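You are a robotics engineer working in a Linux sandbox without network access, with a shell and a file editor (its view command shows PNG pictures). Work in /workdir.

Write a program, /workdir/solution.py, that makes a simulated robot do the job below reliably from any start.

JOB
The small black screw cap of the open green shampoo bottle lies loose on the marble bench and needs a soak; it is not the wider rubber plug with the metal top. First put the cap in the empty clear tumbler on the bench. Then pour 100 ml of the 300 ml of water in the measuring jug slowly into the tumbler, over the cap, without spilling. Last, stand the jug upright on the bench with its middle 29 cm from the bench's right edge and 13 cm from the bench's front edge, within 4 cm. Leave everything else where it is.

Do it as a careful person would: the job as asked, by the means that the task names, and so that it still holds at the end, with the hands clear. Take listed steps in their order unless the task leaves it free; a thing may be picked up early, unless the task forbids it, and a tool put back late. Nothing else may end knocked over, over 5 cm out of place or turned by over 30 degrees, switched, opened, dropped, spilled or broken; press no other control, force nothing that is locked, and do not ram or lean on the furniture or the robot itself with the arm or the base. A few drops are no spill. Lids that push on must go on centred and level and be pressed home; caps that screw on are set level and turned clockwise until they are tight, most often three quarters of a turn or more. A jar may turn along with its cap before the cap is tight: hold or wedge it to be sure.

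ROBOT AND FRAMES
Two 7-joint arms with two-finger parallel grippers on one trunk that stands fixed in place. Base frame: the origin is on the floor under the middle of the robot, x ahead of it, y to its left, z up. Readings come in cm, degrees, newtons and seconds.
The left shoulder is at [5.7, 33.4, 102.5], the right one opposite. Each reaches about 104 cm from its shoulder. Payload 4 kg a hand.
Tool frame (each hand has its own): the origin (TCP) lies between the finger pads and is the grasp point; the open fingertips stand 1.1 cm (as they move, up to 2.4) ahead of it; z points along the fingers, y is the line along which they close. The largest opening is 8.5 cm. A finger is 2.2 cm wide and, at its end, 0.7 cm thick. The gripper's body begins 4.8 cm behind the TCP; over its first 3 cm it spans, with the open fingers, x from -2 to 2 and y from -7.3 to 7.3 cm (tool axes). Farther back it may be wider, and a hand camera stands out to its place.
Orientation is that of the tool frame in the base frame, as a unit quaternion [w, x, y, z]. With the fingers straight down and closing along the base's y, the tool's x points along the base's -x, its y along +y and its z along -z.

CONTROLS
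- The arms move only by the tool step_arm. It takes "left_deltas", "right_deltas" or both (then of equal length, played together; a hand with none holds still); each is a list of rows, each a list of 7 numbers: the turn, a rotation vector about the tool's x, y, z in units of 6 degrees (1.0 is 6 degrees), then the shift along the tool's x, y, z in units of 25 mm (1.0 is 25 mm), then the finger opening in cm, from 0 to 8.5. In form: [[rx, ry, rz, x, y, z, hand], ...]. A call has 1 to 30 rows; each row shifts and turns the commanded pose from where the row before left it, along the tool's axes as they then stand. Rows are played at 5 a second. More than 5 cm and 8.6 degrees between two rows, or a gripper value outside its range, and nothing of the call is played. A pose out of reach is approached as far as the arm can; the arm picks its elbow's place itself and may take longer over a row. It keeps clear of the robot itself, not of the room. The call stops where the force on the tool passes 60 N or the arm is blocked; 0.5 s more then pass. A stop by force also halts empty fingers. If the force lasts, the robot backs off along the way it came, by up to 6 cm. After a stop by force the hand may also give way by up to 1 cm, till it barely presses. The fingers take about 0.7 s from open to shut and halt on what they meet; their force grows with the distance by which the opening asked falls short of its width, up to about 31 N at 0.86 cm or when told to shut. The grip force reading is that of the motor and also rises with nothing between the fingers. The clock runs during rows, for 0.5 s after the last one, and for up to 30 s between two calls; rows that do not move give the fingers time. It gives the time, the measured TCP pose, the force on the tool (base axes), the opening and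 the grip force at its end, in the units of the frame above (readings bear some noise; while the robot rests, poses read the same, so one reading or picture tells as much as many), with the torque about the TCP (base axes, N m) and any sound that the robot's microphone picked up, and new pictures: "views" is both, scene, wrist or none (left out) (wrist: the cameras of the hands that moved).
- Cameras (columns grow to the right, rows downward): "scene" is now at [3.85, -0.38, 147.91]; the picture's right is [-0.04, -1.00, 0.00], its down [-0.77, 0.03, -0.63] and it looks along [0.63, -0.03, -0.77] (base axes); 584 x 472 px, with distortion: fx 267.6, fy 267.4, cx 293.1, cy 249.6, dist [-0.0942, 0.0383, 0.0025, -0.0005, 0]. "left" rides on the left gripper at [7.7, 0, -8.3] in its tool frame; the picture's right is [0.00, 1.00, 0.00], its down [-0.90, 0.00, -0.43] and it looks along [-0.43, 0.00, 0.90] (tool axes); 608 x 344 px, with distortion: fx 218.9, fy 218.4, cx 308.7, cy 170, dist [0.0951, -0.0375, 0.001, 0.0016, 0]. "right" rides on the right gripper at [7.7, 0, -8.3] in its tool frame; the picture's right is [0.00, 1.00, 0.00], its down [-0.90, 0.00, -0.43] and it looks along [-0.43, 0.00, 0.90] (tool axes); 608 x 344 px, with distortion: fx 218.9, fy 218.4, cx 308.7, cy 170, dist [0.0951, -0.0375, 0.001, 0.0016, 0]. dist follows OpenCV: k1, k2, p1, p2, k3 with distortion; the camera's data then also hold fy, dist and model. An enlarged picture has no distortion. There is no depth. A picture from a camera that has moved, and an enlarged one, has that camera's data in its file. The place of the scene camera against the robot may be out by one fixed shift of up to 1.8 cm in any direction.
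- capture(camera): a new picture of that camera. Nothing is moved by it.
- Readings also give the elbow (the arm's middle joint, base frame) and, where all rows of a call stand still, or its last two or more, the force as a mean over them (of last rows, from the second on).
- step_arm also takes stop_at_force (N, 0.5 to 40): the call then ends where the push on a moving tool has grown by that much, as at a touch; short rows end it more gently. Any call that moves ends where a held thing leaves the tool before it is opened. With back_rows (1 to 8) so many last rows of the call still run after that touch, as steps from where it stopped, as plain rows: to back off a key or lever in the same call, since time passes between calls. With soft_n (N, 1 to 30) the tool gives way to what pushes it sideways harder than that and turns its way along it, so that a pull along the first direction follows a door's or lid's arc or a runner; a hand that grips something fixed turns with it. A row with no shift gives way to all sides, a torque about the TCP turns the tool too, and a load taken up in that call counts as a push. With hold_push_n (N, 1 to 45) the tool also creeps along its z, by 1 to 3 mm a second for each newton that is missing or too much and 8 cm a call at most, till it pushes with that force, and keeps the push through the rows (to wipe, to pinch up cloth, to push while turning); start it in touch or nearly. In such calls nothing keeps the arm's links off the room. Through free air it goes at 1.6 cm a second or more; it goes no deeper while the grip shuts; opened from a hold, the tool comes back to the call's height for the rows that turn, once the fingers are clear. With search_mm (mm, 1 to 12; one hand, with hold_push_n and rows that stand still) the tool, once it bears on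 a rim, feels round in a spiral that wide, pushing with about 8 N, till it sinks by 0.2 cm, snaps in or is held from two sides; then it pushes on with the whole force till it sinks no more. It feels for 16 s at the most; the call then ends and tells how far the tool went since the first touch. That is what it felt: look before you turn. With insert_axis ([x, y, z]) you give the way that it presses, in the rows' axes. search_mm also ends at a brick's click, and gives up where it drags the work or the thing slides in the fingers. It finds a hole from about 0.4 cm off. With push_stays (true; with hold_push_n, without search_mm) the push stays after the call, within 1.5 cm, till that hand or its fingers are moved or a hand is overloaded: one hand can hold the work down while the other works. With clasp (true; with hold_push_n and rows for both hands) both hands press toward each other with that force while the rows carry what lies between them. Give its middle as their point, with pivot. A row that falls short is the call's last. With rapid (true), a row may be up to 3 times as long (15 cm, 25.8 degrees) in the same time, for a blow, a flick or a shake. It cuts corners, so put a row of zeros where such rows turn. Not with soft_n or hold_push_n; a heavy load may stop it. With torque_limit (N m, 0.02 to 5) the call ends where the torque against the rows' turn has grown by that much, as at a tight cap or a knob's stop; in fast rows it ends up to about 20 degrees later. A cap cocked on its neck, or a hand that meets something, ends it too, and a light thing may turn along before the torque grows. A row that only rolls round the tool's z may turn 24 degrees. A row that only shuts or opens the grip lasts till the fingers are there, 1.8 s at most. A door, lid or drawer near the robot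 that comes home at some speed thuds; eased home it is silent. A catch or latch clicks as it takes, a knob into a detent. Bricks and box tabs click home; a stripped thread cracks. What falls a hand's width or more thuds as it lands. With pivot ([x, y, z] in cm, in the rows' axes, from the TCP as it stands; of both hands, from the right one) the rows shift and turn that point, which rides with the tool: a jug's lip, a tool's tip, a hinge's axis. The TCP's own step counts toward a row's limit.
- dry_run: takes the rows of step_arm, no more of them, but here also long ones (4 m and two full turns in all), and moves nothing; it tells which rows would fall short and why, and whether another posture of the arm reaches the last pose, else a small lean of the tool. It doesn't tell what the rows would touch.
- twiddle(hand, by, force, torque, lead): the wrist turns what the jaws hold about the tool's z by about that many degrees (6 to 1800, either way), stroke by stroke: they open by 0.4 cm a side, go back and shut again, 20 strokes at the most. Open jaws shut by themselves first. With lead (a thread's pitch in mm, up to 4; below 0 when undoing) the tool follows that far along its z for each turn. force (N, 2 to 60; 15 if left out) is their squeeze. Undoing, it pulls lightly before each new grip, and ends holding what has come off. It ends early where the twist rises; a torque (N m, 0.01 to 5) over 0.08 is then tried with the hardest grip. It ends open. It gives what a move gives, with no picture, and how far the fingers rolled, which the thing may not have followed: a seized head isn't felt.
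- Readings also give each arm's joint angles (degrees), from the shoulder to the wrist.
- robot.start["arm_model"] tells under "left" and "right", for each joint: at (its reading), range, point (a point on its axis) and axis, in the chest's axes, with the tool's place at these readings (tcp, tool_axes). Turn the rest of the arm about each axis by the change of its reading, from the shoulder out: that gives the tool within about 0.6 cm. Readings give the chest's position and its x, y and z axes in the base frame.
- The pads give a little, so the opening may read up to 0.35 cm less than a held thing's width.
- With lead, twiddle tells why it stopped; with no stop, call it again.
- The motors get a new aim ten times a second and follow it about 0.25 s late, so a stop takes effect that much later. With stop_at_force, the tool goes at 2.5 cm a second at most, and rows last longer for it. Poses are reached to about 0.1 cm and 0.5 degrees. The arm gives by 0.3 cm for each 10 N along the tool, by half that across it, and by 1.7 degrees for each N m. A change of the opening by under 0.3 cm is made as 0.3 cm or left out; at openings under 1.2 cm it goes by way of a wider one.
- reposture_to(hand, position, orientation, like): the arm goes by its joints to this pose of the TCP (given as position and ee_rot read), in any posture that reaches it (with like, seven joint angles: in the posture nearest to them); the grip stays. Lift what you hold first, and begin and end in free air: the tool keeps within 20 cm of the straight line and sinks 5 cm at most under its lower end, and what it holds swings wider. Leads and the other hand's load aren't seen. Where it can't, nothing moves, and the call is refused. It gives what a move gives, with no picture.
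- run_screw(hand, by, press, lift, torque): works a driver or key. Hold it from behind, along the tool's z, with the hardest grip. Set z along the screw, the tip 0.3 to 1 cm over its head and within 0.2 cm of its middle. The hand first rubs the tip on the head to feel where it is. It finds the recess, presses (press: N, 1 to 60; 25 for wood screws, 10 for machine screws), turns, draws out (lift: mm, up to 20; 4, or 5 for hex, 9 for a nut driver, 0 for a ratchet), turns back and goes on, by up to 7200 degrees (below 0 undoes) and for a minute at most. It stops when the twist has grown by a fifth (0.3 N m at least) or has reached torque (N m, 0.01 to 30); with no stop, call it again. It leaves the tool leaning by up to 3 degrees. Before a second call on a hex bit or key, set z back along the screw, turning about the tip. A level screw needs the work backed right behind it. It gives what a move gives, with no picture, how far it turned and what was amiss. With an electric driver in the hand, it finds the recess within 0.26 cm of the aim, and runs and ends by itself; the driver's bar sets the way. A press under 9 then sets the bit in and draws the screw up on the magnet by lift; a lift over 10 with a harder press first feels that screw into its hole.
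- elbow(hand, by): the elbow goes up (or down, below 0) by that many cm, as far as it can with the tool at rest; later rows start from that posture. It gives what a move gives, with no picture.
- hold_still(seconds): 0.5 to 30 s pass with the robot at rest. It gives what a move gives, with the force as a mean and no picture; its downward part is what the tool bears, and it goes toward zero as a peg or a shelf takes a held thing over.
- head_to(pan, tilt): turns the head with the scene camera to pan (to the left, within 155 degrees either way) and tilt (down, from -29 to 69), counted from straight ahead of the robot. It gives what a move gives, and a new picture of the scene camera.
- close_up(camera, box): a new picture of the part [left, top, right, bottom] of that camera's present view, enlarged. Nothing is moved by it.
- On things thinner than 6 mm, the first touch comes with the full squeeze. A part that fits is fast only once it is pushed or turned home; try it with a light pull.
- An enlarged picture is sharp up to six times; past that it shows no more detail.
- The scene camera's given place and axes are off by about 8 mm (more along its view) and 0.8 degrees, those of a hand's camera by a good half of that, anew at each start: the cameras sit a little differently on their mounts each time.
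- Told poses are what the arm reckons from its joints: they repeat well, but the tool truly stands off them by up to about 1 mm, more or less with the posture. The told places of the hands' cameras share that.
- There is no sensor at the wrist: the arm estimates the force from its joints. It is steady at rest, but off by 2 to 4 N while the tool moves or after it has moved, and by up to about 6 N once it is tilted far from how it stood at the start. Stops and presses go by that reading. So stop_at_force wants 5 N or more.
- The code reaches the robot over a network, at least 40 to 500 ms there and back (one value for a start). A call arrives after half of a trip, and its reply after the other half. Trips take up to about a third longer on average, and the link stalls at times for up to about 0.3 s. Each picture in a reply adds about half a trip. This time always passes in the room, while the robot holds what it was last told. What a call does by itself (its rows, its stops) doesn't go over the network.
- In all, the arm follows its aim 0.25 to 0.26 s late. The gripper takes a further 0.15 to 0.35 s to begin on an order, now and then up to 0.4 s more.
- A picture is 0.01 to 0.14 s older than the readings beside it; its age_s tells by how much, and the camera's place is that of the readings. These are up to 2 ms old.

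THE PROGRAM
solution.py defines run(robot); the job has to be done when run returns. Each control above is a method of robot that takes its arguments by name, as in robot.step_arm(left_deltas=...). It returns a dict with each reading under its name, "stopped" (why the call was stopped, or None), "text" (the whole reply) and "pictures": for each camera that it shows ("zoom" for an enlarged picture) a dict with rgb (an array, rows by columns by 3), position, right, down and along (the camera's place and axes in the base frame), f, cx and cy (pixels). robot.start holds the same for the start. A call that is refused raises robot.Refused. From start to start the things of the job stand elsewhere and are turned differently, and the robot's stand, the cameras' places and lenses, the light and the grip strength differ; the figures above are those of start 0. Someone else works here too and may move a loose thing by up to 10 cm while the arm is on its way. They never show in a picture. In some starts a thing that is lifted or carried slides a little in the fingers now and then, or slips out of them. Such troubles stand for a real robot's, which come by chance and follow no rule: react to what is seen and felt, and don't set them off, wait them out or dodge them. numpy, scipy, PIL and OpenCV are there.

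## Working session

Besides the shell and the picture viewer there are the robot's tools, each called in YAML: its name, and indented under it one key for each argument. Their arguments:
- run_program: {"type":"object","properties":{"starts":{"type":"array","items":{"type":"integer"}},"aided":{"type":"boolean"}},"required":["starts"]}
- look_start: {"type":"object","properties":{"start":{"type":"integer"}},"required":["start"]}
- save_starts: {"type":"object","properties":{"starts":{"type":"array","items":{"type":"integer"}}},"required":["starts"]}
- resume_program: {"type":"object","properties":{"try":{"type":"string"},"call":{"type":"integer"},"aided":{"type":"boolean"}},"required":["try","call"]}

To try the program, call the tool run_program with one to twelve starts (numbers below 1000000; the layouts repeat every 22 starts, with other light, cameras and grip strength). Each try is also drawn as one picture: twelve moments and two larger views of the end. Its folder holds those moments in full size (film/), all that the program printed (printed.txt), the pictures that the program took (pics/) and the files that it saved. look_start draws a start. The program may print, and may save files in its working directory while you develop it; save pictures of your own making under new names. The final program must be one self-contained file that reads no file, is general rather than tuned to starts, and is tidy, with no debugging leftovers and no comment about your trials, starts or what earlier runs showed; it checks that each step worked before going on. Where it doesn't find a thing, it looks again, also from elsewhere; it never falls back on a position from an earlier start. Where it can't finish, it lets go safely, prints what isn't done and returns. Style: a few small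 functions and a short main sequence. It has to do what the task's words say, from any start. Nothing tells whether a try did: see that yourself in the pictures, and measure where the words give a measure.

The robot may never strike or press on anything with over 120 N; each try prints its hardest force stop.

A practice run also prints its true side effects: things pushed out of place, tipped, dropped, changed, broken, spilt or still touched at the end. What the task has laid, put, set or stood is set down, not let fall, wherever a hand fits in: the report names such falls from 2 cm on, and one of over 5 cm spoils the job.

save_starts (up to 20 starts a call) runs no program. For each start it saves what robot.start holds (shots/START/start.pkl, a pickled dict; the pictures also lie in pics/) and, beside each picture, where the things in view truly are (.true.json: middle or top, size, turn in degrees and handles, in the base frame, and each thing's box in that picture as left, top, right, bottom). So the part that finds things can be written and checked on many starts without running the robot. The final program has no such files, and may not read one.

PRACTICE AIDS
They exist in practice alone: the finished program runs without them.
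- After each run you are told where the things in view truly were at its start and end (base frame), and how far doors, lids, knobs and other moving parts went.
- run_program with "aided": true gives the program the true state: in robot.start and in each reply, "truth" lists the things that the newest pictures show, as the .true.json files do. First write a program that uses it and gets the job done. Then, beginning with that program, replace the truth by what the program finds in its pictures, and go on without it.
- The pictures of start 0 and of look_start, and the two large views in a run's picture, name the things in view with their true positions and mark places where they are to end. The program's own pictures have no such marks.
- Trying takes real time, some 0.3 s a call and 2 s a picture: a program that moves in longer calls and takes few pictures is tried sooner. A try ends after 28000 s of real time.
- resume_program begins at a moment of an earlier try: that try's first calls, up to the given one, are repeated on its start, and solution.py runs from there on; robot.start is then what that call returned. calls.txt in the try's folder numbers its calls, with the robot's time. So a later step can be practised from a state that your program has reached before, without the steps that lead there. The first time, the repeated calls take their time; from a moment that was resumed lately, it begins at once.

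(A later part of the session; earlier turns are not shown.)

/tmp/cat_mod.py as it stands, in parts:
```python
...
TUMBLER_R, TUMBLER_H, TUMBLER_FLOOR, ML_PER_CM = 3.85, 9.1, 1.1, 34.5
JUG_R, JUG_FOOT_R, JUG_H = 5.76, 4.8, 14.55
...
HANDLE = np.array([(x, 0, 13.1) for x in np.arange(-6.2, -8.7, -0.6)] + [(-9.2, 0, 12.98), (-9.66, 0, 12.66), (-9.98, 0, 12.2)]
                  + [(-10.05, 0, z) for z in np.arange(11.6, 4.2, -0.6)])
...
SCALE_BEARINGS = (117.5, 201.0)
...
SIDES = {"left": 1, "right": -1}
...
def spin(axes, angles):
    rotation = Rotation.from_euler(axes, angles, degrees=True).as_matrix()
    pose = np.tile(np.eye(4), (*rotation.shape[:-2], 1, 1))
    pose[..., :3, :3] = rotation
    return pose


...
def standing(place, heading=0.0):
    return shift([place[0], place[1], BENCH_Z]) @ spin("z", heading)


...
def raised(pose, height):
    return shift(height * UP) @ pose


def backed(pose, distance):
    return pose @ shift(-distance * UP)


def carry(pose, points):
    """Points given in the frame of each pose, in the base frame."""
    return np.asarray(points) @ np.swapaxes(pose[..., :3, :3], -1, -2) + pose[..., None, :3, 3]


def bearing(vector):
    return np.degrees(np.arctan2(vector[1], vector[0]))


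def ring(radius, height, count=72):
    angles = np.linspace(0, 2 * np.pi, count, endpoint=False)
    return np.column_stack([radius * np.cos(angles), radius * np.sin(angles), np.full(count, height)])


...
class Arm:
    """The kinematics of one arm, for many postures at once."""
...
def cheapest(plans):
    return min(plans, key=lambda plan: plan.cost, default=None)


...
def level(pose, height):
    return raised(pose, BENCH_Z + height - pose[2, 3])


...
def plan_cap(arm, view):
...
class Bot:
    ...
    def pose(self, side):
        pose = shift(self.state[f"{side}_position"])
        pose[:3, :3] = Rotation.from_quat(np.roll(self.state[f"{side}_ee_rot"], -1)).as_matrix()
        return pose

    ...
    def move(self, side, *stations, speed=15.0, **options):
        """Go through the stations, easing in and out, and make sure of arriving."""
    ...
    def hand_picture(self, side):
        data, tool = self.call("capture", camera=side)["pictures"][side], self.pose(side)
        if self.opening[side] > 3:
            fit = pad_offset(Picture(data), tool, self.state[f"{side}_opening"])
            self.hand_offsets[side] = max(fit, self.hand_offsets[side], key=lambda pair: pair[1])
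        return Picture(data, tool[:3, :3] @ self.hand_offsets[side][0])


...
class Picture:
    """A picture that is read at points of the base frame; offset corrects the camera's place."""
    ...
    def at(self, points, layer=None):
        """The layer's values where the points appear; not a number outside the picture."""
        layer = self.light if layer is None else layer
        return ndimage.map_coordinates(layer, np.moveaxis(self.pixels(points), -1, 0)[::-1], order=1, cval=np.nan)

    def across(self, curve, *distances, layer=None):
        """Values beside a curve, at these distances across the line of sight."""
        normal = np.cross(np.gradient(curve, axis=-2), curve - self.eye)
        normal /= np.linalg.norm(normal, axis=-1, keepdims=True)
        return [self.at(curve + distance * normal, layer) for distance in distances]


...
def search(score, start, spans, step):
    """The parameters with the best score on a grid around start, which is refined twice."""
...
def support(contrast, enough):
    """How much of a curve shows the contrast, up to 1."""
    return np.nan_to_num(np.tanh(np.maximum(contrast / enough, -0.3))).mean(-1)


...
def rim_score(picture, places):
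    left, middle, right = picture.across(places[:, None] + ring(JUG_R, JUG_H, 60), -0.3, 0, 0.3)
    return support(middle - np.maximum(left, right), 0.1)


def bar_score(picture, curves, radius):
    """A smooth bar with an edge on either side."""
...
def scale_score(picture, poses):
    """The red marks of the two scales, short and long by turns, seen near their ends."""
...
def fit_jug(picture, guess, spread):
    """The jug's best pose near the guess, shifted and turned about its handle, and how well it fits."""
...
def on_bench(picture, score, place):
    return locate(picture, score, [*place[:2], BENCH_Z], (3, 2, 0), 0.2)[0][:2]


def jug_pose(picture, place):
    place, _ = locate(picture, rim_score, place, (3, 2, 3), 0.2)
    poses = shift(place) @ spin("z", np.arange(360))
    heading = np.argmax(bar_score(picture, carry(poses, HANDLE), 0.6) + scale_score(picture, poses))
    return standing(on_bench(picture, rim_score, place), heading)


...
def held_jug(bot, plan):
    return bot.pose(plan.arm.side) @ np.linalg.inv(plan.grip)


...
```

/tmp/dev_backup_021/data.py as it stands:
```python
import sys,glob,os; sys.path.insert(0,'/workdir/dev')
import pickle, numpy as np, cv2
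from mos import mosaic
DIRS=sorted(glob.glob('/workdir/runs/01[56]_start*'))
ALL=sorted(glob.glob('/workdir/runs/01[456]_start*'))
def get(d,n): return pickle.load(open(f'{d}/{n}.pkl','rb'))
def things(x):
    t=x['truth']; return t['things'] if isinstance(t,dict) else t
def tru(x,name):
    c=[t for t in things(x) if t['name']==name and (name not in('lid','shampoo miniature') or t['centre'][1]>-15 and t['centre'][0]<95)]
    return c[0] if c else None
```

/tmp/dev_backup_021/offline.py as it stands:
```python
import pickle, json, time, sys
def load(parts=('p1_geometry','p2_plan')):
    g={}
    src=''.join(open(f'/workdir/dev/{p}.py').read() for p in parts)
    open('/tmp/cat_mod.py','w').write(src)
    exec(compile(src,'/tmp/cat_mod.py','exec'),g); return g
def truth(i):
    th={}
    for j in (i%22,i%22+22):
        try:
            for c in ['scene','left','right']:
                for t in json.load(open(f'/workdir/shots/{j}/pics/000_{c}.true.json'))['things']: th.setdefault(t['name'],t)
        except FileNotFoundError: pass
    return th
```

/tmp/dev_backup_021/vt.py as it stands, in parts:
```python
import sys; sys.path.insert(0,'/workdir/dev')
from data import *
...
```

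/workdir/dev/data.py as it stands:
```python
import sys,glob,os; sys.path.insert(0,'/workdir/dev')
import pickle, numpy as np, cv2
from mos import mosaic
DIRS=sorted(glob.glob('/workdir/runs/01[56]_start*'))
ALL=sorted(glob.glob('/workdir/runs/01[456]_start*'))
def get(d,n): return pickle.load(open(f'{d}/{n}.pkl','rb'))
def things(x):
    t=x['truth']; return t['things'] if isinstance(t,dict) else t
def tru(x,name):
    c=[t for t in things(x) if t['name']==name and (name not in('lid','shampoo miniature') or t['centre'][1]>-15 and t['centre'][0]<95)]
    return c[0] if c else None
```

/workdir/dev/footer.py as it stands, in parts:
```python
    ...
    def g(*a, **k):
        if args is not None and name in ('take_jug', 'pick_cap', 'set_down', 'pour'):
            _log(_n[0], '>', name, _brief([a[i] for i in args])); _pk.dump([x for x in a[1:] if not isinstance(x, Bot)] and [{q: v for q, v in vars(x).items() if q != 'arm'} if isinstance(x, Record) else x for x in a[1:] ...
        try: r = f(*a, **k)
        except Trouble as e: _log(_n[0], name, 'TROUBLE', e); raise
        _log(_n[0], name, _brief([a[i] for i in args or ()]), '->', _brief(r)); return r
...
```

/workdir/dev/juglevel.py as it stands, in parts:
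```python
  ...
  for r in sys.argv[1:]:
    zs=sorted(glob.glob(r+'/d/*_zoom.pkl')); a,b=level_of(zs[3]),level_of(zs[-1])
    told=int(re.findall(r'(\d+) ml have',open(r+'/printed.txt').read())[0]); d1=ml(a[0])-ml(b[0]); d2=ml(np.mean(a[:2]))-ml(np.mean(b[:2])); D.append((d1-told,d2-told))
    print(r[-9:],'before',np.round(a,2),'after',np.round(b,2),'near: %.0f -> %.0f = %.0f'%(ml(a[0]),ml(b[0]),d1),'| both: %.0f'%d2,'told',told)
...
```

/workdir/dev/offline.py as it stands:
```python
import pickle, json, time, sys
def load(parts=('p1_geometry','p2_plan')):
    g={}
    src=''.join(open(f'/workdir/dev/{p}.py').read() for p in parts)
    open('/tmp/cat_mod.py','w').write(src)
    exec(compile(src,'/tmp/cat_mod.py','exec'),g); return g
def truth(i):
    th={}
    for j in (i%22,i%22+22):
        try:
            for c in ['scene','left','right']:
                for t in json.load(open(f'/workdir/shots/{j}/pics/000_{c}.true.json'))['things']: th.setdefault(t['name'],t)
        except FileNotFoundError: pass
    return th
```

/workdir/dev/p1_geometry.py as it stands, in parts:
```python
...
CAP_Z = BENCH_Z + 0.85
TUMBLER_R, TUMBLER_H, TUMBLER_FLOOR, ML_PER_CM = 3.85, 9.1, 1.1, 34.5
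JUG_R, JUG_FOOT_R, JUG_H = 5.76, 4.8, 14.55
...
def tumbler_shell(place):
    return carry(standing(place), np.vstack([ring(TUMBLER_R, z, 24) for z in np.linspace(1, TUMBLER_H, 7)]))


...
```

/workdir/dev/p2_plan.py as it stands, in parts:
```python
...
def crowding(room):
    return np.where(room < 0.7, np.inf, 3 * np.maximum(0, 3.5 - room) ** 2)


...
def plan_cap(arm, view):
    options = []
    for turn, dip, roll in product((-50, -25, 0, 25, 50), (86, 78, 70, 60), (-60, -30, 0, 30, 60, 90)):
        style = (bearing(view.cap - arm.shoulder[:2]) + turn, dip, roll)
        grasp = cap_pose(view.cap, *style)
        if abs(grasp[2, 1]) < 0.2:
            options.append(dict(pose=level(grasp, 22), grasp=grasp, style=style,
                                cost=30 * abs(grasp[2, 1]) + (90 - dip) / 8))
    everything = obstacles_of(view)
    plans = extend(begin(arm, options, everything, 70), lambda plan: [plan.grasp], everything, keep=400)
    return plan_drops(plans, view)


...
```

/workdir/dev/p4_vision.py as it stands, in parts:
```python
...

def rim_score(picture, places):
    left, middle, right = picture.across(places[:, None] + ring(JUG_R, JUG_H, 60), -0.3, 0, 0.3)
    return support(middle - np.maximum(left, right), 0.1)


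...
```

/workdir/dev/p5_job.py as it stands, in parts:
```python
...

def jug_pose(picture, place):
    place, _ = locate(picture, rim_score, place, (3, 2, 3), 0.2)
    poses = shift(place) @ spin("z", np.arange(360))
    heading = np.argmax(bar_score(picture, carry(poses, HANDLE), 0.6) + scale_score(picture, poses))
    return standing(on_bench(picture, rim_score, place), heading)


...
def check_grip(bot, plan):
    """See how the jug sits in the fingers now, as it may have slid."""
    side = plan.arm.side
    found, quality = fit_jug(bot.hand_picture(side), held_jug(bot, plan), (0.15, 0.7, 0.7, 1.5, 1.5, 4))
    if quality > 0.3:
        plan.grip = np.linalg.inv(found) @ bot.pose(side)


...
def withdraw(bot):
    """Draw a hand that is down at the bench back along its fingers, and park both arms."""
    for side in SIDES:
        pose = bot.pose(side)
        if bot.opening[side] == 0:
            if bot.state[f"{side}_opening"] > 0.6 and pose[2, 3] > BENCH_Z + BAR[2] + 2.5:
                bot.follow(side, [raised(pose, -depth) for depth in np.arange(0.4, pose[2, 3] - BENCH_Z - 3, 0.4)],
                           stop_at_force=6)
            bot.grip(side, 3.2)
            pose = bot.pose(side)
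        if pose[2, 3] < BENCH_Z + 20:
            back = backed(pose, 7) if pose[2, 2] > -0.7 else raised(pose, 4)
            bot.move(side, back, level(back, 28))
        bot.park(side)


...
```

View /tmp/m.png

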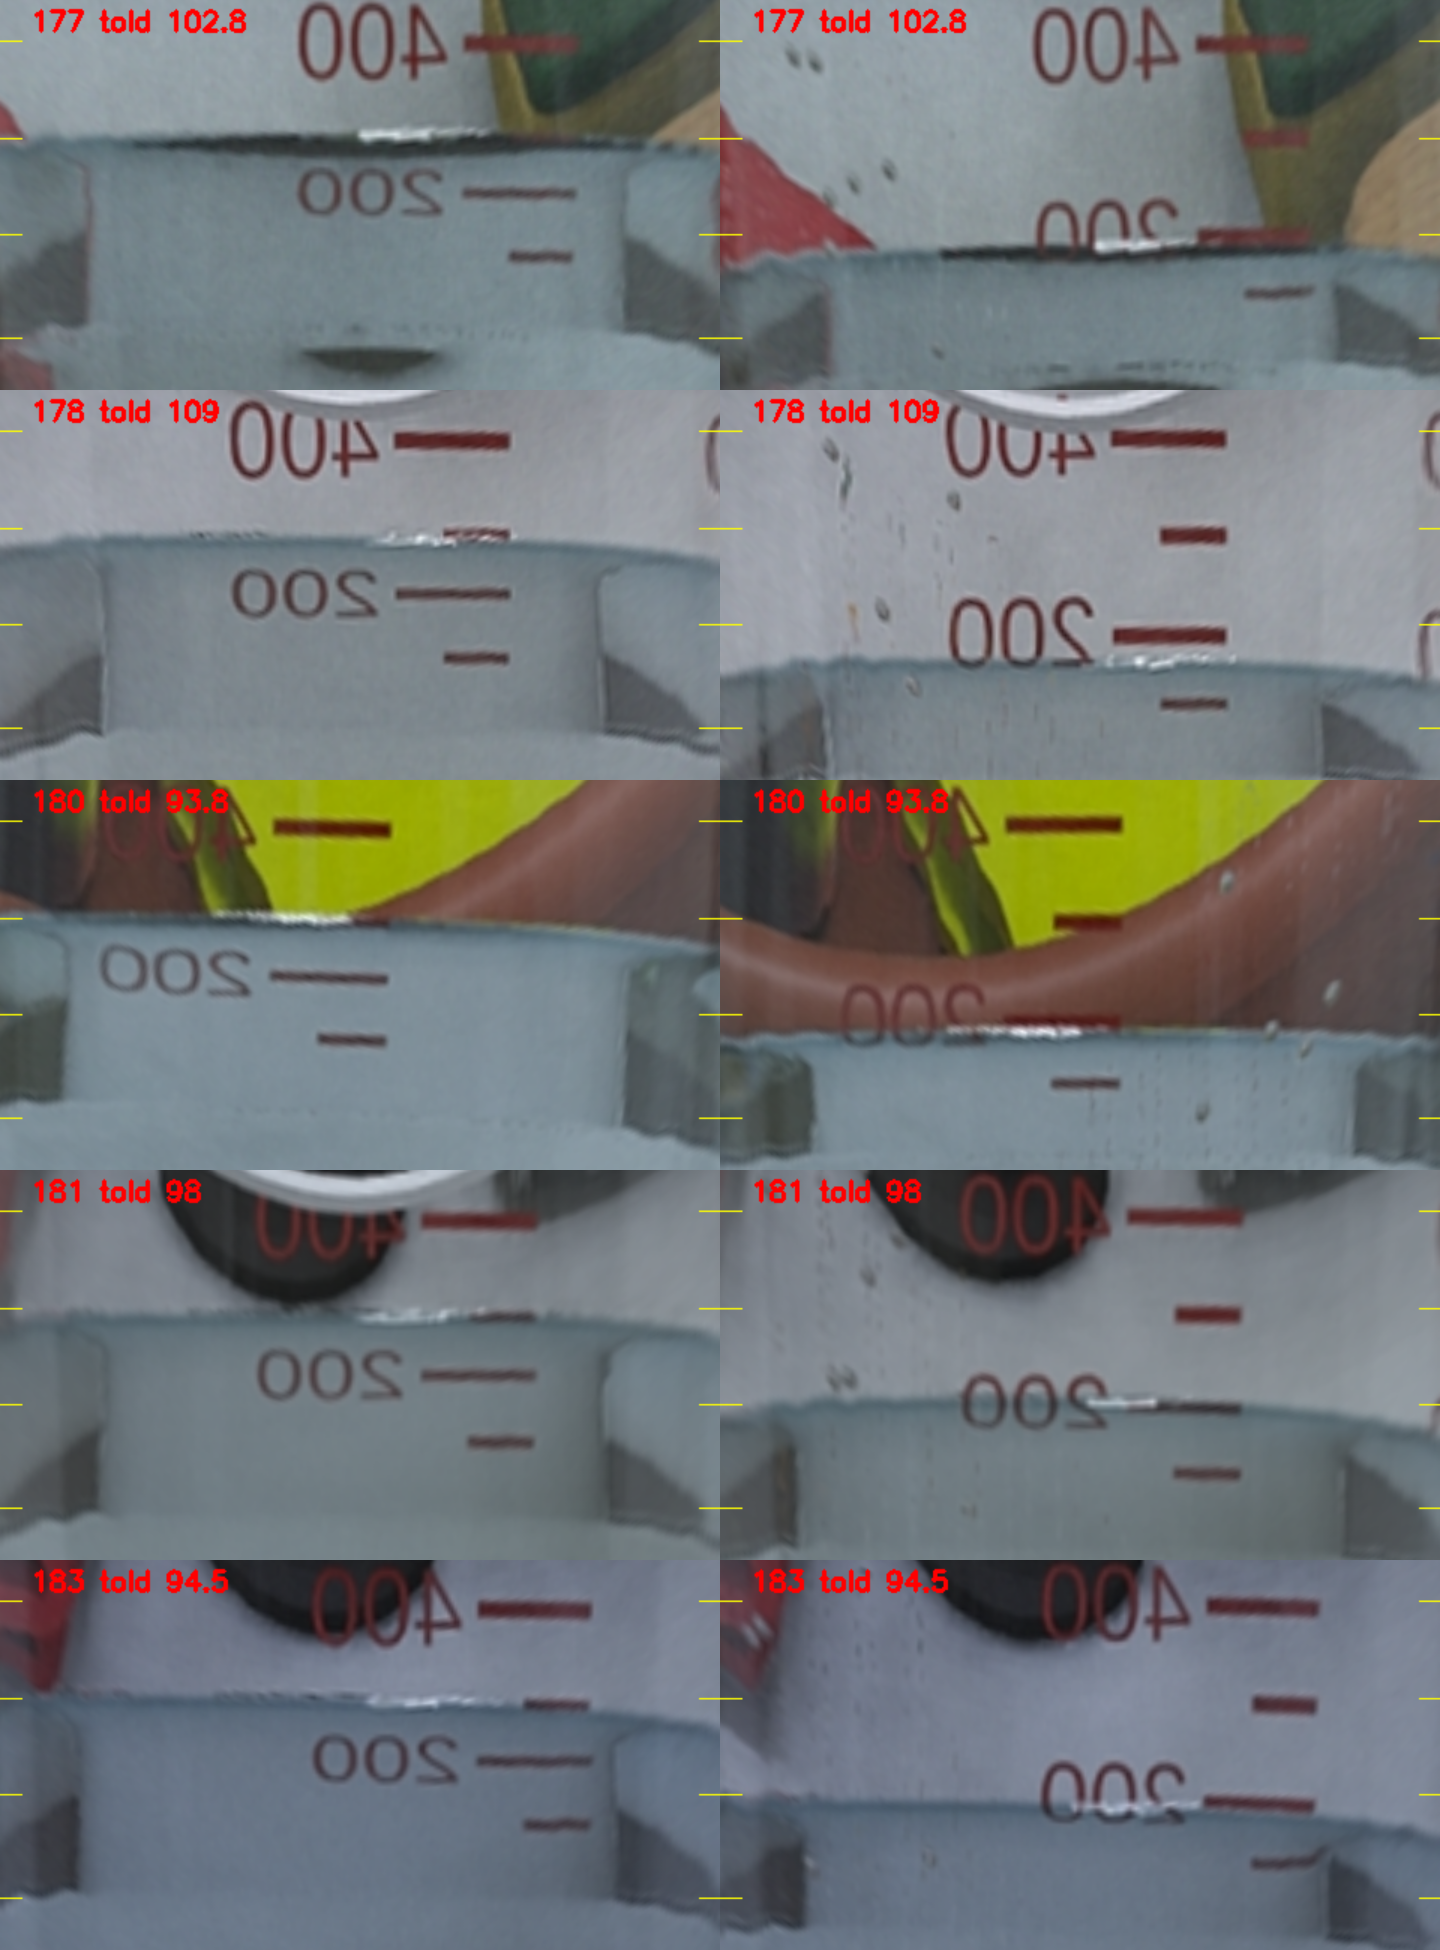

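```bash
cd /workdir && export OMP_NUM_THREADS=1; cat > /tmp/cal2.py <<'E'
import sys; sys.path.insert(0,'/workdir/dev')
from vt import *
import re
from multiprocessing import Pool
def unwrap(f):
    x=pickle.load(open(f,'rb')); P=Picture(x['pic'],x['offset'])
    d=P.axes.T@np.r_[(np.array(x['pic']['rgb'].shape[1::-1])/2-P.centre)/P.focal,1]; g=P.eye+d*(87-P.eye[2])/d[2]; g[2]=80
    p,q=search(lambda s:rim_score(P,s),g,(4,4,0),0.2)
    J=jug_pose(P,p)
    J,q=fit_jug(P,J,np.array((.5,.5,.5,.5,.5,3)))
    b=bearing(P.eye-J[:3,3])-bearing(J[:2,0])
    a=max(SCALE_BEARINGS,key=lambda a:abs(np.cos(np.radians(a+9-b))))
    far=np.cos(np.radians(a+9-b))<0
    H=np.arange(6.0,1.6,-0.02); A=a+9+np.arange(30,-30,-0.25)
    pts=carry(J,carry(spin('z',A),np.c_[JUG_FOOT_R+0.059*H,0*H,H]).reshape(-1,3)).reshape(len(A),len(H),3)
    im=np.stack([P.at(pts,x['pic']['rgb'][...,c].astype(float)) for c in (2,1,0)],-1).swapaxes(0,1)
    im=np.ascontiguousarray(np.nan_to_num(im).clip(0,255).astype(np.uint8))
    return cv2.resize(im,None,fx=1,fy=1.5),far
def one(r):
    zs=sorted(glob.glob(r+'/d/*_zoom.pkl'))
    t=re.findall(r'(\d+) ml have',open(r+'/printed.txt').read())[0]
    out=[]
    for f in (zs[3],zs[-1]):
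        im,far=unwrap(f); cv2.putText(im,f'{r[-3:]} {"far" if far else "near"} {t}',(4,16),0,.55,(0,0,255),2); out.append(im)
    return np.hstack(out)
ims=Pool(4).map(one,sys.argv[1:])
while len(ims)%4: ims.append(0*ims[0])
cv2.imwrite('/tmp/m.png',np.vstack([np.hstack(ims[i:i+4]) for i in range(0,len(ims),4)]))
E
nproc; python3 /tmp/cal2.py runs/022_start{177,178,180,181,182,183,184,187,191,193,196} runs/021_start{154,155,156,157,163}
```

```text
1
```

View /tmp/m.png

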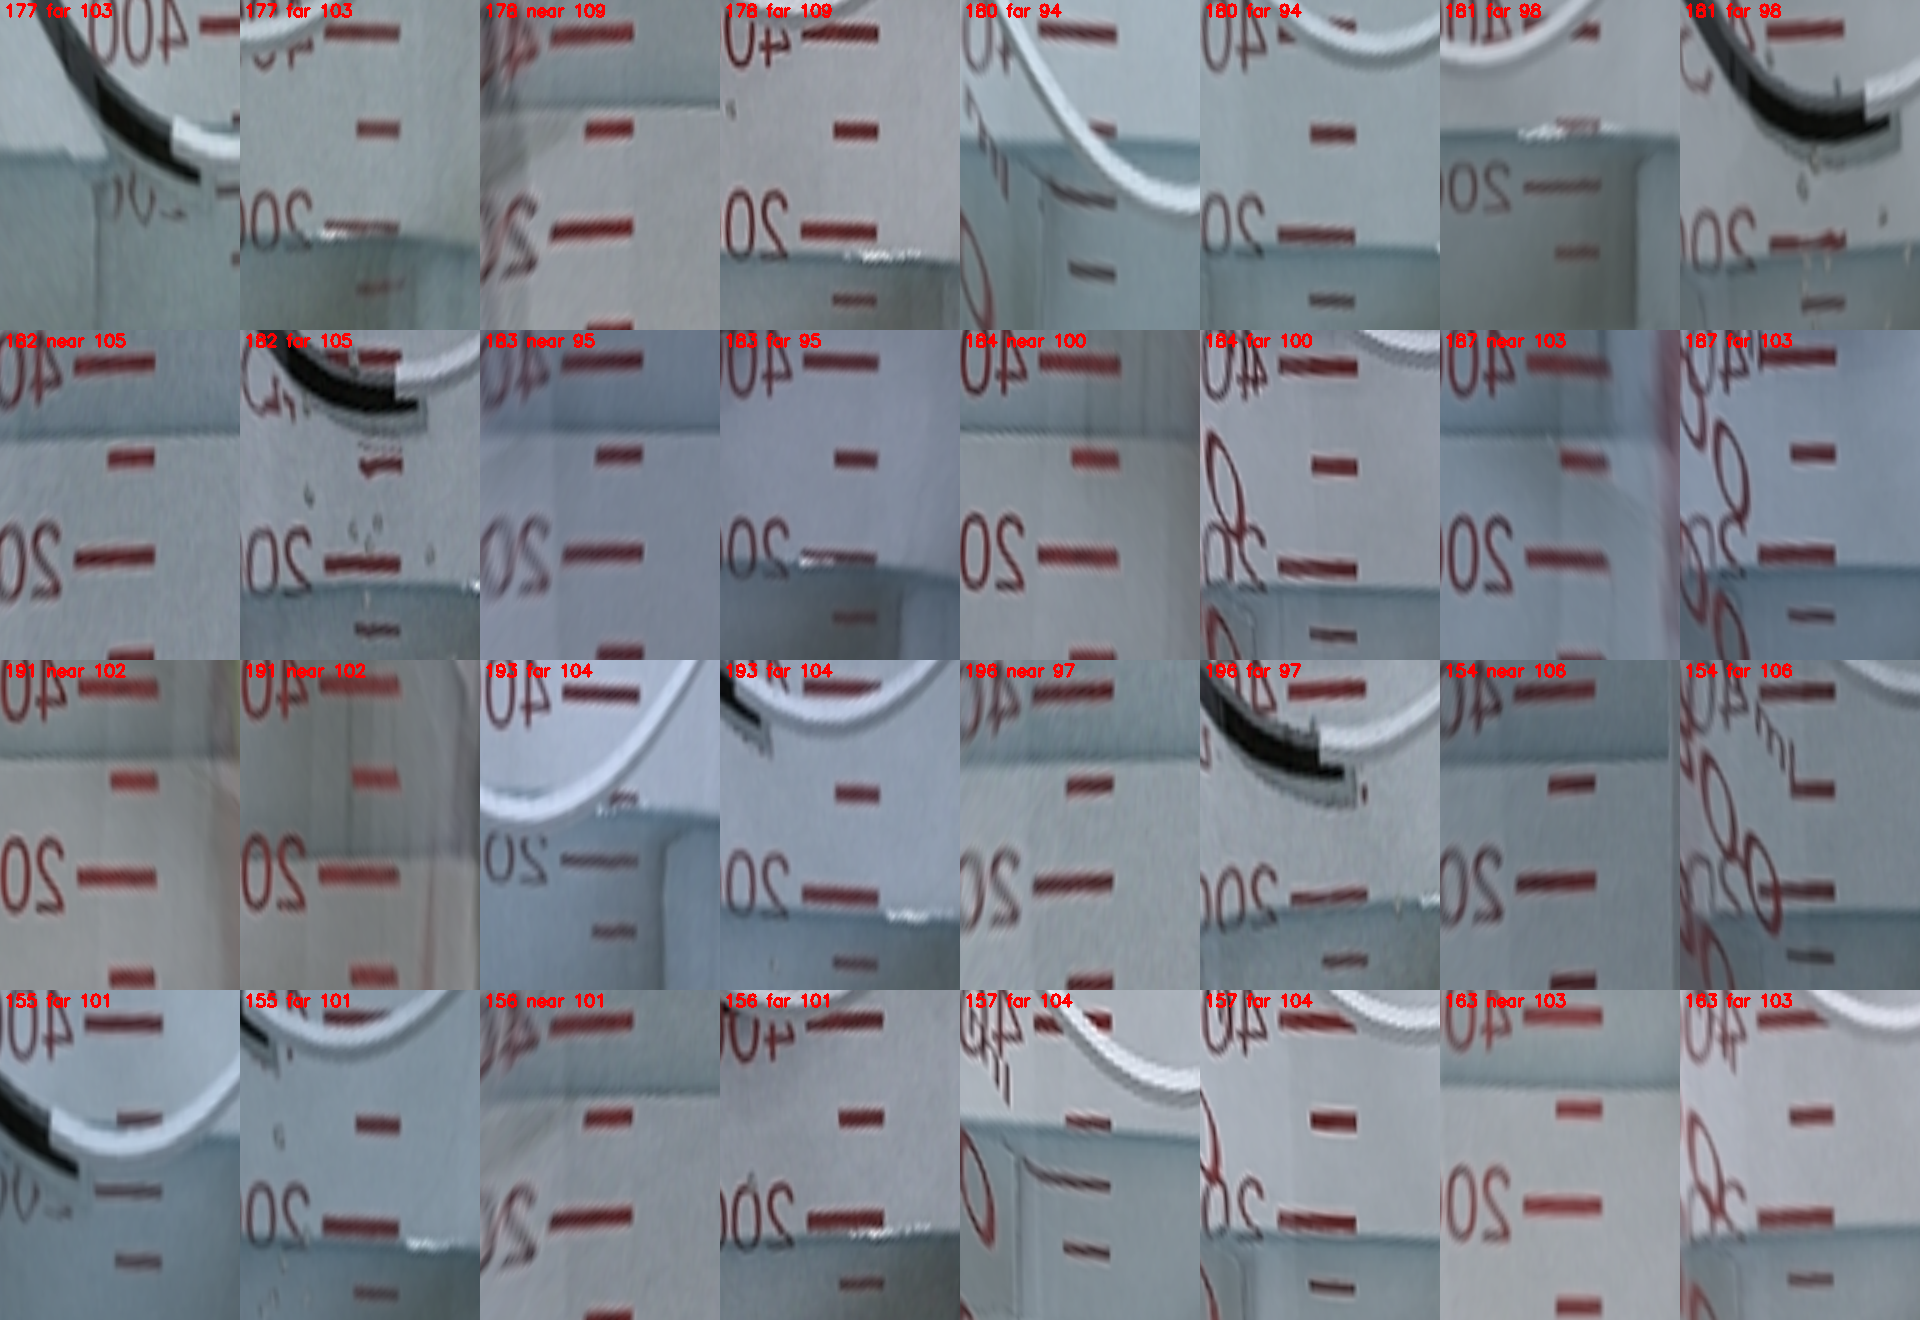

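```bash
cd /workdir && cat /tmp/t26.py; echo ------; cat /tmp/t9.py; echo -----; cat dev/offline.py; cat dev/data.py; grep -n "" runs/022_start186/log.txt | head -60
```

```text
import pickle,numpy as np
from scipy import ndimage as nd
R=pickle.load(open('/tmp/heads.pkl','rb'))
def ev(name,f):
    E=[];M=[]
    for r in R:
        s=f(r); d=(np.arange(360)-r['true']+180)%360-180; e=d[np.argmax(s)]; E.append(e); M.append(s[abs(d)<=12].max()-s[abs(d)>20].max())
    E=np.array(E); M=np.array(M); o=np.argsort(M)[:5]
    print(f'{name:28s} rms {np.sqrt(np.mean(E[abs(E)<20]**2)):.1f} >6: {(abs(E)>6).sum()} >20: {(abs(E)>20).sum()} max {abs(E[abs(E)<20]).max():.0f}',[(R[i]['name'],round(M[i],2)) for i in o])
gap=lambda r,w=31:1-nd.uniform_filter1d(r['ridge'],w,mode='wrap')
ev('handle',lambda r:r['handle']); ev('old',lambda r:r['old']); ev('new',lambda r:r['new']); ev('gap',gap)
ev('h+old',lambda r:r['handle']+r['old']); ev('h+new',lambda r:r['handle']+r['new']); ev('h+new/2',lambda r:r['handle']+r['new']/2)
for w in (21,31,41):
  for k in (.3,.6): ev(f'h+new/2+{k}gap{w}',lambda r:r['handle']+r['new']/2+k*gap(r,w))
ev('h+old+new/2+gap',lambda r:r['handle']+r['old']+r['new']/2+.4*gap(r))
print(np.round(np.mean([np.roll(r['ridge'],-int(round(r['true'])))[np.arange(-40,41,4)] for r in R],0),2))
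print()
def g2(r,w): return -nd.uniform_filter1d(np.maximum(r['ridge'],np.tanh(-.3)),w,mode='wrap')
for w in (33,37):
  for a,k in ((.5,.8),(1,.8),(1,1),(.5,1)): ev(f'h+{a}new+{k}g{w}',lambda r:r['handle']+a*r['new']+k*g2(r,w))
------
import sys; sys.path.insert(0,'/workdir/dev')
from vt import *
globals().update(load(('p1_geometry','p2_plan','p3_robot','p4_vision','p5_job')))
V=pickle.load(open('/tmp/V.pkl','rb'))
for n in sorted(V)[int(sys.argv[1])::2]:
    v=V[n]; v.failed_pours=[]; st=pickle.load(open(f'/workdir/shots/{n%22}/start.pkl','rb')); arms=[Arm(st,s) for s in SIDES]; t=time.time()
    c=cheapest([p for a in arms for p in plan_cap(a,v)]); t1=time.time()
    o=f'{n} L{n%22} cap {c and (c.arm.side,round(c.cost),np.round(c.style),c.dip)} {t1-t:.0f}s'
    p=plan_job(arms,v,True); t2=time.time()
    def desc(p): return p and f'{p.arm.side} cost {p.cost:.0f} dip {np.degrees(np.arcsin(-p.grip[2,2])):.0f} head {getattr(p,"heading",None)} lift {getattr(p,"lift",None)} drop {p.drop} place {p.place[:2,3].round()} {bearing(p.place[:2,0]):.0f}'
    o+=f' | jug {v.jug[:2,3].round()} {bearing(v.jug[:2,0]):.0f} {desc(p)} {t2-t1:.0f}s'
    if p is None or p.cost>55:
        q=plan_turning(arms,v,True); o+=f'\n      turning {desc(q)} {time.time()-t2:.0f}s'
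        if q: o+=f'\n      then {desc(plan_job(arms,Record(**{**vars(v),"jug":q.place}),True))}'
    print(o,flush=True)
-----
import pickle, json, time, sys
def load(parts=('p1_geometry','p2_plan')):
    g={}
    src=''.join(open(f'/workdir/dev/{p}.py').read() for p in parts)
    open('/tmp/cat_mod.py','w').write(src)
    exec(compile(src,'/tmp/cat_mod.py','exec'),g); return g
def truth(i):
    th={}
    for j in (i%22,i%22+22):
        try:
            for c in ['scene','left','right']:
                for t in json.load(open(f'/workdir/shots/{j}/pics/000_{c}.true.json'))['things']: th.setdefault(t['name'],t)
        except FileNotFoundError: pass
    return th
import sys,glob,os; sys.path.insert(0,'/workdir/dev')
import pickle, numpy as np, cv2
from mos import mosaic
DIRS=sorted(glob.glob('/workdir/runs/01[56]_start*'))
ALL=sorted(glob.glob('/workdir/runs/01[456]_start*'))
def get(d,n): return pickle.load(open(f'{d}/{n}.pkl','rb'))
def things(x):
    t=x['truth']; return t['things'] if isinstance(t,dict) else t
def tru(x,name):
    c=[t for t in things(x) if t['name']==name and (name not in('lid','shampoo miniature') or t['centre'][1]>-15 and t['centre'][0]<95)]
    return c[0] if c else None
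1:[   0.0     0] FAULT droplow /workdir/runs/022_start186
2:[  15.6    19] 2 withdraw () -> None
3:[  16.8    36] 6 locate (tumbler_score) -> ([80.5  18.13 80.  ], 0.6044932)
4:[  16.8    37] 6 locate (tumbler_score) -> ([80.7  18.2  79.82], 0.6126094)
5:[  16.8    41] 6 locate (rim_score) -> ([69.03  1.57 80.  ], 0.7148334)
6:[  16.8    41] 6 locate (rim_score) -> ([69.3   1.54 79.8 ], 0.7183267)
7:[  16.8    49] 7 locate (tumbler_score) -> ([80.72 18.2  80.  ], 0.61390114)
8:[  16.8    50] 7 locate (rim_score) -> ([69.46  1.5  79.82], 0.75974333)
9:[  16.8    50] 7 locate (rim_score) -> ([69.28  1.54 80.  ], 0.7465464)
10:[  16.8    50] 7 survey () -> (tumbler=[80.72 18.2 ] goal=[ 77.04 -25.03] jug=[69.28  1.54 80.  ]@92)
11:[  16.8    51] 7 locate (cap_score) -> ([75.8  28.23 80.85], 0.8980156)
12:[  16.8    51] 7 locate (cap_score) -> ([77.97 17.   81.95], -0.0134495245)
13:[  16.8    51] 7 find_cap () -> [75.8  28.23]
14:[  16.8    54] 7 > pick_cap (cost=10.03 style=(-4.15, 78, 0) side=left)
15:[  29.0    58] 8 grip left 4.2 4.25 [1.6, 1.6, 0.0]
16:[  31.9    65] 10 pad_offset () -> ([-0.12 -0.37  0.51], 0.6992026)
17:[  31.9    65] 10 locate (cap_score) -> ([77.31 29.01 80.85], 0.72441244)
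18:[  31.9    65] 10 realign ([1.51 0.78]) -> None
19:[  31.9    68] 11 locate (tumbler_score) -> ([82.28 18.98 80.  ], 0.7650282)
20:[  31.9    68] 11 confirm_tumbler () -> None
21:[  31.9    70] 12 locate (rim_score) -> ([70.74  2.32 80.  ], 0.7367863)
22:[  36.3    78] 14 pad_offset () -> ([-0.08 -0.43  0.49], 0.72984433)
23:[  36.3    78] 14 locate (cap_score) -> ([77.16 29.12 80.85], 0.8270069)
24:[  36.3    78] 14 realign ([-0.16  0.11]) -> None
25:[  36.3    82] 15 locate (tumbler_score) -> ([82.12 19.09 80.  ], 0.7651534)
26:[  36.3    82] 15 confirm_tumbler () -> None
27:[  36.3    85] 16 locate (rim_score) -> ([70.59  2.43 80.  ], 0.7486786)
28:[  41.3    89] 18 grip left 0 2.03 [0.0, -1.7, 0.9]
29:[  41.3    89] INJECT droplow
30:[  46.9    97] 22 grip left 0 0.0 [-0.6, 0.4, -0.9]
31:[  46.9    97] 22 next_step TROUBLE injected drop
32:[  48.4   100] 23 grip left 3.2 3.2 [-0.4, 0.3, -1.1]
33:[  55.8   108] 25 withdraw () -> None
34:[  55.8   108] 25 withdraw () -> None
35:[  57.0   124] 29 locate (tumbler_score) -> ([82.1 19.1 80. ], 0.6338179)
36:[  57.0   128] 29 locate (tumbler_score) -> ([82.17 19.12 79.93], 0.63627267)
37:[  57.0   139] 29 locate (rim_score) -> ([70.63  2.47 80.  ], 0.69683915)
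38:[  57.0   142] 29 locate (rim_score) -> ([70.5   2.47 80.11], 0.698182)
39:[  57.0   149] 30 locate (tumbler_score) -> ([82.1 19.1 80. ], 0.6338179)
40:[  57.0   152] 30 locate (rim_score) -> ([70.86  2.4  79.78], 0.76432747)
41:[  57.0   152] 30 locate (rim_score) -> ([70.63  2.44 80.  ], 0.75653523)
42:[  57.0   152] 30 survey () -> (tumbler=[82.1 19.1] goal=[ 78.42 -24.14] jug=[70.63  2.44 80.  ]@92)
43:[  57.0   153] 30 locate (cap_score) -> ([77.18 18.72 80.85], 0.8979623)
44:[  57.0   153] 30 locate (cap_score) -> ([79.88 17.94 81.95], -0.011737401)
45:[  57.0   153] 30 find_cap () -> [77.18 18.72]
46:[  57.0   155] 30 next_step TROUBLE no hand can get at the cap
47:[  57.0   155] 30 withdraw () -> None
48:[  57.0   155] 30 withdraw () -> None
49:[  68.7   164] 34 locate (tumbler_score) -> ([82.1 19.1 80. ], 0.6317826)
50:[  68.7   165] 34 locate (tumbler_score) -> ([82.17 19.12 79.93], 0.6344591)
51:[  68.7   168] 34 locate (rim_score) -> ([70.63  2.47 80.  ], 0.7006885)
52:[  68.7   169] 34 locate (rim_score) -> ([70.5   2.47 80.11], 0.70189697)
53:[  68.7   176] 35 locate (tumbler_score) -> ([82.1 19.1 80. ], 0.6317826)
54:[  68.7   178] 35 locate (rim_score) -> ([70.86  2.4  79.78], 0.7658752)
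55:[  68.7   178] 35 locate (rim_score) -> ([70.63  2.44 80.  ], 0.75772876)
56:[  68.7   178] 35 survey () -> (tumbler=[82.1 19.1] goal=[ 78.42 -24.14] jug=[70.63  2.44 80.  ]@92)
57:[  68.7   178] 35 locate (cap_score) -> ([77.13 18.72 80.85], 0.89775944)
58:[  68.7   178] 35 locate (cap_score) -> ([80.37 18.3  81.95], -0.015093028)
59:[  68.7   178] 35 find_cap () -> [77.13 18.72]
60:[  68.7   179] 35 next_step TROUBLE no hand can get at the cap
```

```bash
cd /workdir && export OMP_NUM_THREADS=1; cp -r dev /tmp/dev_backup_022 && cat /tmp/t25.py | head -30; python3 - <<'E'
import re
def sub(f,a,b):
    s=open(f'dev/{f}.py').read(); assert s.count(a)==1,(f,a,s.count(a)); open(f'dev/{f}.py','w').write(s.replace(a,b))
# 6 calibration
sub('p1_geometry','3.85, 9.1, 1.1, 34.5','3.85, 9.1, 1.1, 36.2')
# 1 heading
sub('p4_vision','''def rim_score(picture, places):
    left, middle, right = picture.across(places[:, None] + ring(JUG_R, JUG_H, 60), -0.3, 0, 0.3)
    return support(middle - np.maximum(left, right), 0.1)
''','''def white_line_score(picture, curves):
    left, middle, right = picture.across(curves, -0.3, 0, 0.3)
    return support(middle - np.maximum(left, right), 0.1)


def rim_score(picture, places):
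    return white_line_score(picture, places[:, None] + ring(JUG_R, JUG_H, 60))
''')
sub('p5_job','''def jug_pose(picture, place):
    place, _''','''def jug_pose(picture, place):
    """The jug's heading shows in its handle, its scales and the gap in its white rim at the spout."""
    place, _''')
sub('p5_job','''    heading = np.argmax(bar_score(picture, carry(poses, HANDLE), 0.6) + scale_score(picture, poses))
    return standing(on_bench(picture, rim_score, place), heading)
''','''    spouts = carry(poses, ring(JUG_R, JUG_H, 180)[np.arange(-9, 10)])
    scores = bar_score(picture, carry(poses, HANDLE), 0.6) + scale_score(picture, poses)
    return standing(on_bench(picture, rim_score, place), np.argmax(scores - white_line_score(picture, spouts)))
''')
# 3 check_grip
sub('p5_job','''    """See how the jug sits in the fingers now, as it may have slid."""
    side = plan.arm.side
    found, quality = fit_jug(bot.hand_picture(side), held_jug(bot, plan), (0.15, 0.7, 0.7, 1.5, 1.5, 4))
    if quality > 0.3:
        plan.grip = np.linalg.inv(found) @ bot.pose(side)
''','''    """See how the jug sits in the fingers now, as it may have slid, and bring it where it is meant to be."""
    side, meant = plan.arm.side, held_jug(bot, plan)
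    found, quality = fit_jug(bot.hand_picture(side), meant, (0.15, 0.7, 0.7, 1.5, 1.5, 4))
    if quality > 0.3:
        plan.grip = np.linalg.inv(found) @ bot.pose(side)
        bot.move(side, meant @ plan.grip, speed=4)
''')
# 4 withdraw
sub('p5_job','''            back = backed(pose, 7) if pose[2, 2] > -0.7 else raised(pose, 4)
            bot.move(side, back, level(back, 28))
''','''            back, height = (backed(pose, 7), 28) if pose[2, 2] > -0.7 else (raised(pose, 2), 22)
            bot.move(side, back, level(back, height))
''')
# 5 cap next to the tumbler
sub('p1_geometry','''    return carry(standing(place), np.vstack([ring(TUMBLER_R, z, 24) for z in np.linspace(1, TUMBLER_H, 7)]))
''','''    rings = np.linspace((TUMBLER_FOOT_R, 1), (TUMBLER_R, TUMBLER_H), 7)
    return carry(standing(place), np.vstack([ring(radius, height, 24) for radius, height in rings]))
''')
sub('p1_geometry','TUMBLER_R, TUMBLER_H, TUMBLER_FLOOR, ML_PER_CM = 3.85, 9.1, 1.1, 36.2','TUMBLER_R, TUMBLER_FOOT_R, TUMBLER_H, TUMBLER_FLOOR, ML_PER_CM = 3.85, 3.5, 9.1, 1.1, 36.2')
sub('p2_plan','''    return np.where(room < 0.7, np.inf, 3 * np.maximum(0, 3.5 - room) ** 2)
''','''    return 3 * np.maximum(0, 3.5 - room) ** 2 + np.select([room < 0.1, room < 0.7], [np.inf, 60], 0)
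''')
E
cat > /tmp/t27.py <<'E'
import sys; sys.path.insert(0,'/workdir/dev')
from vt import *
globals().update(load(('p1_geometry','p2_plan','p3_robot','p4_vision','p5_job')))
V=pickle.load(open('/tmp/V.pkl','rb'))
for n in sorted(V)[:int(sys.argv[1])]:
    v=V[n]; st=pickle.load(open(f'/workdir/shots/{n%22}/start.pkl','rb')); arms=[Arm(st,s) for s in SIDES]
    for r in (4.9,6,7.5):
        o=[]
        for a in range(0,360,45):
            v.cap=v.tumbler+r*np.array([np.cos(np.radians(a)),np.sin(np.radians(a))])
            if np.linalg.norm(v.cap-v.jug[:2,3])<7 or cKDTree(v.clutter[:,:2]).query(v.cap)[0]<1.5: o.append('x'); continue
            c=cheapest([p for a in arms for p in plan_cap(a,v)])
            o.append(c and f'{c.arm.side[0]}{c.cost:.0f}')
        print(n,v.tumbler.round(),r,o,flush=True)
E
time python3 /tmp/t27.py 3
```

```text
import sys; sys.path.insert(0,'/workdir/dev')
from vt import *
import re
from multiprocessing import Pool
F=[]
for d in ALL:
    for n in ('jugz','jugz2'): F.append((f'{d[-3:]}:{n}',f'{d}/{n}.pkl'))
for r in sorted(glob.glob('/workdir/runs/02[012]_*')):
    seen=set()
    for l in open(r+'/log.txt'):
        m=re.match(r'\[.*?\] (\d+) survey \(\) -> .*jug=\[\s*(\S+)\s+(\S+)',l)
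        if m and glob.glob(f'{r}/d/{int(m[1]):03d}_zoom.pkl'):
            k=(round(float(m[2])/4),round(float(m[3])/4))
            if k not in seen: seen.add(k); F.append((f'{r[-3:]}:{m[1]}',f'{r}/d/{int(m[1]):03d}_zoom.pkl'))
def old_scale(picture, poses):
    marks = [(start + along, z) for start in SCALE_BEARINGS for index, z in enumerate(SCALE_HEIGHTS) for along in (1.5, 5, 8.5, 13, 17)[:5 if index % 2 else 3]]
    angles, heights = np.array(marks).T
    points = carry(spin("z", angles), np.c_[4.8 + 0.059 * heights, 0 * heights, heights][:, None])[:, 0]
    red = picture.colour[..., 0] - picture.colour[..., 1]
    under, on, over = (picture.at(carry(poses, points + step * UP), red) for step in (-0.5, 0, 0.5))
    return support(on - (under + over) / 2, 0.12)
def one(a):
    name,f=a; x=pickle.load(open(f,'rb'))
    if not x['truth'] or not tru(x,'measuring jug'): return None
    T=tjug(x); P=Picture(x['pic'],x.get('offset',np.zeros(3)))
    p,q=locate(P,rim_score,T[:3,3],(4,4,0),.3); p,q=locate(P,rim_score,p,(3,2,3),.2)
    if q<.4: return None
    poses=shift(p)@spin('z',np.arange(360))
    l,m,r=P.across(p+ring(JUG_R,JUG_H,360),-.3,0,.3); ridge=np.nan_to_num(np.tanh(np.maximum((m-np.maximum(l,r))/.1,-1)))
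    return dict(name=name,f=f,true=bearing(T[:2,0]),p=p,view=bearing(P.eye-p),handle=bar_score(P,carry(poses,HANDLE),.6),new=scale_score(P,poses),old=old_scale(P,poses),ridge=ridge,light=m)
114 [73. 12.] 4.9 [None, None, 'l189', 'l183', 'l186', 'r196', None, None]
114 [73. 12.] 6 [None, None, 'l40', 'l35', 'l36', 'r44', 'l192', None]
114 [73. 12.] 7.5 [None, 'l48', 'l17', 'l12', 'l13', 'l22', 'l195', None]
115 [67. 18.] 4.9 [None, None, 'l184', 'l187', 'l189', 'r188', 'r185', None]
115 [67. 18.] 6 [None, None, 'l37', 'l36', 'l37', 'r39', 'r38', None]
115 [67. 18.] 7.5 [None, 'l36', 'l16', 'l12', 'l12', 'l15', 'r20', 'l109']
116 [65.  2.] 4.9 [None, None, 'l198', 'l185', 'l183', 'r188', 'r194', None]
116 [65.  2.] 6 [None, 'l120', 'l45', 'l35', 'l35', 'r37', 'r42', 'r120']
116 [65.  2.] 7.5 [None, 'l28', 'l16', 'l11', 'l12', 'r12', 'r15', 'r48']
real	0m51.829s
user	0m51.643s
sys	0m0.136s
```

```bash
cd /workdir && export OMP_NUM_THREADS=1; python3 - <<'E'
def sub(f,a,b):
    s=open(f'dev/{f}.py').read(); assert s.count(a)==1,(f,a,s.count(a)); open(f'dev/{f}.py','w').write(s.replace(a,b))
sub('p2_plan','''    for turn, dip, roll in product((-50, -25, 0, 25, 50), (86, 78, 70, 60), (-60, -30, 0, 30, 60, 90)):
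''','''    for turn, dip, roll in product(range(-100, 101, 25), (104, 95, 86, 78, 70, 60), range(-60, 91, 30)):
''')
sub('p2_plan','''cost=30 * abs(grasp[2, 1]) + (90 - dip) / 8))''','''cost=30 * abs(grasp[2, 1]) + abs(90 - dip) / 8))''')
E
time python3 /tmp/t27.py 3
```

```text
114 [73. 12.] 4.9 [None, None, 'l180', 'l183', 'l186', 'l191', None, None]
114 [73. 12.] 6 [None, None, 'l33', 'l35', 'l36', 'l42', 'l192', None]
114 [73. 12.] 7.5 [None, 'l48', 'l13', 'l12', 'l13', 'l22', 'l195', None]
115 [67. 18.] 4.9 [None, 'l196', 'l182', 'l187', 'l190', 'r188', 'l185', None]
115 [67. 18.] 6 [None, 'l50', 'l33', 'l36', 'l37', 'r39', 'l36', None]
115 [67. 18.] 7.5 [None, 'l21', 'l11', 'l12', 'l12', 'l13', 'l15', 'l57']
116 [65.  2.] 4.9 [None, 'l192', 'l189', 'l185', 'l184', 'l183', 'r193', None]
116 [65.  2.] 6 [None, 'l42', 'l37', 'l35', 'l35', 'l35', 'r39', 'r120']
116 [65.  2.] 7.5 [None, 'l22', 'l12', 'l11', 'l12', 'l11', 'r14', 'r48']
real	1m18.612s
user	1m17.751s
sys	0m0.812s
```

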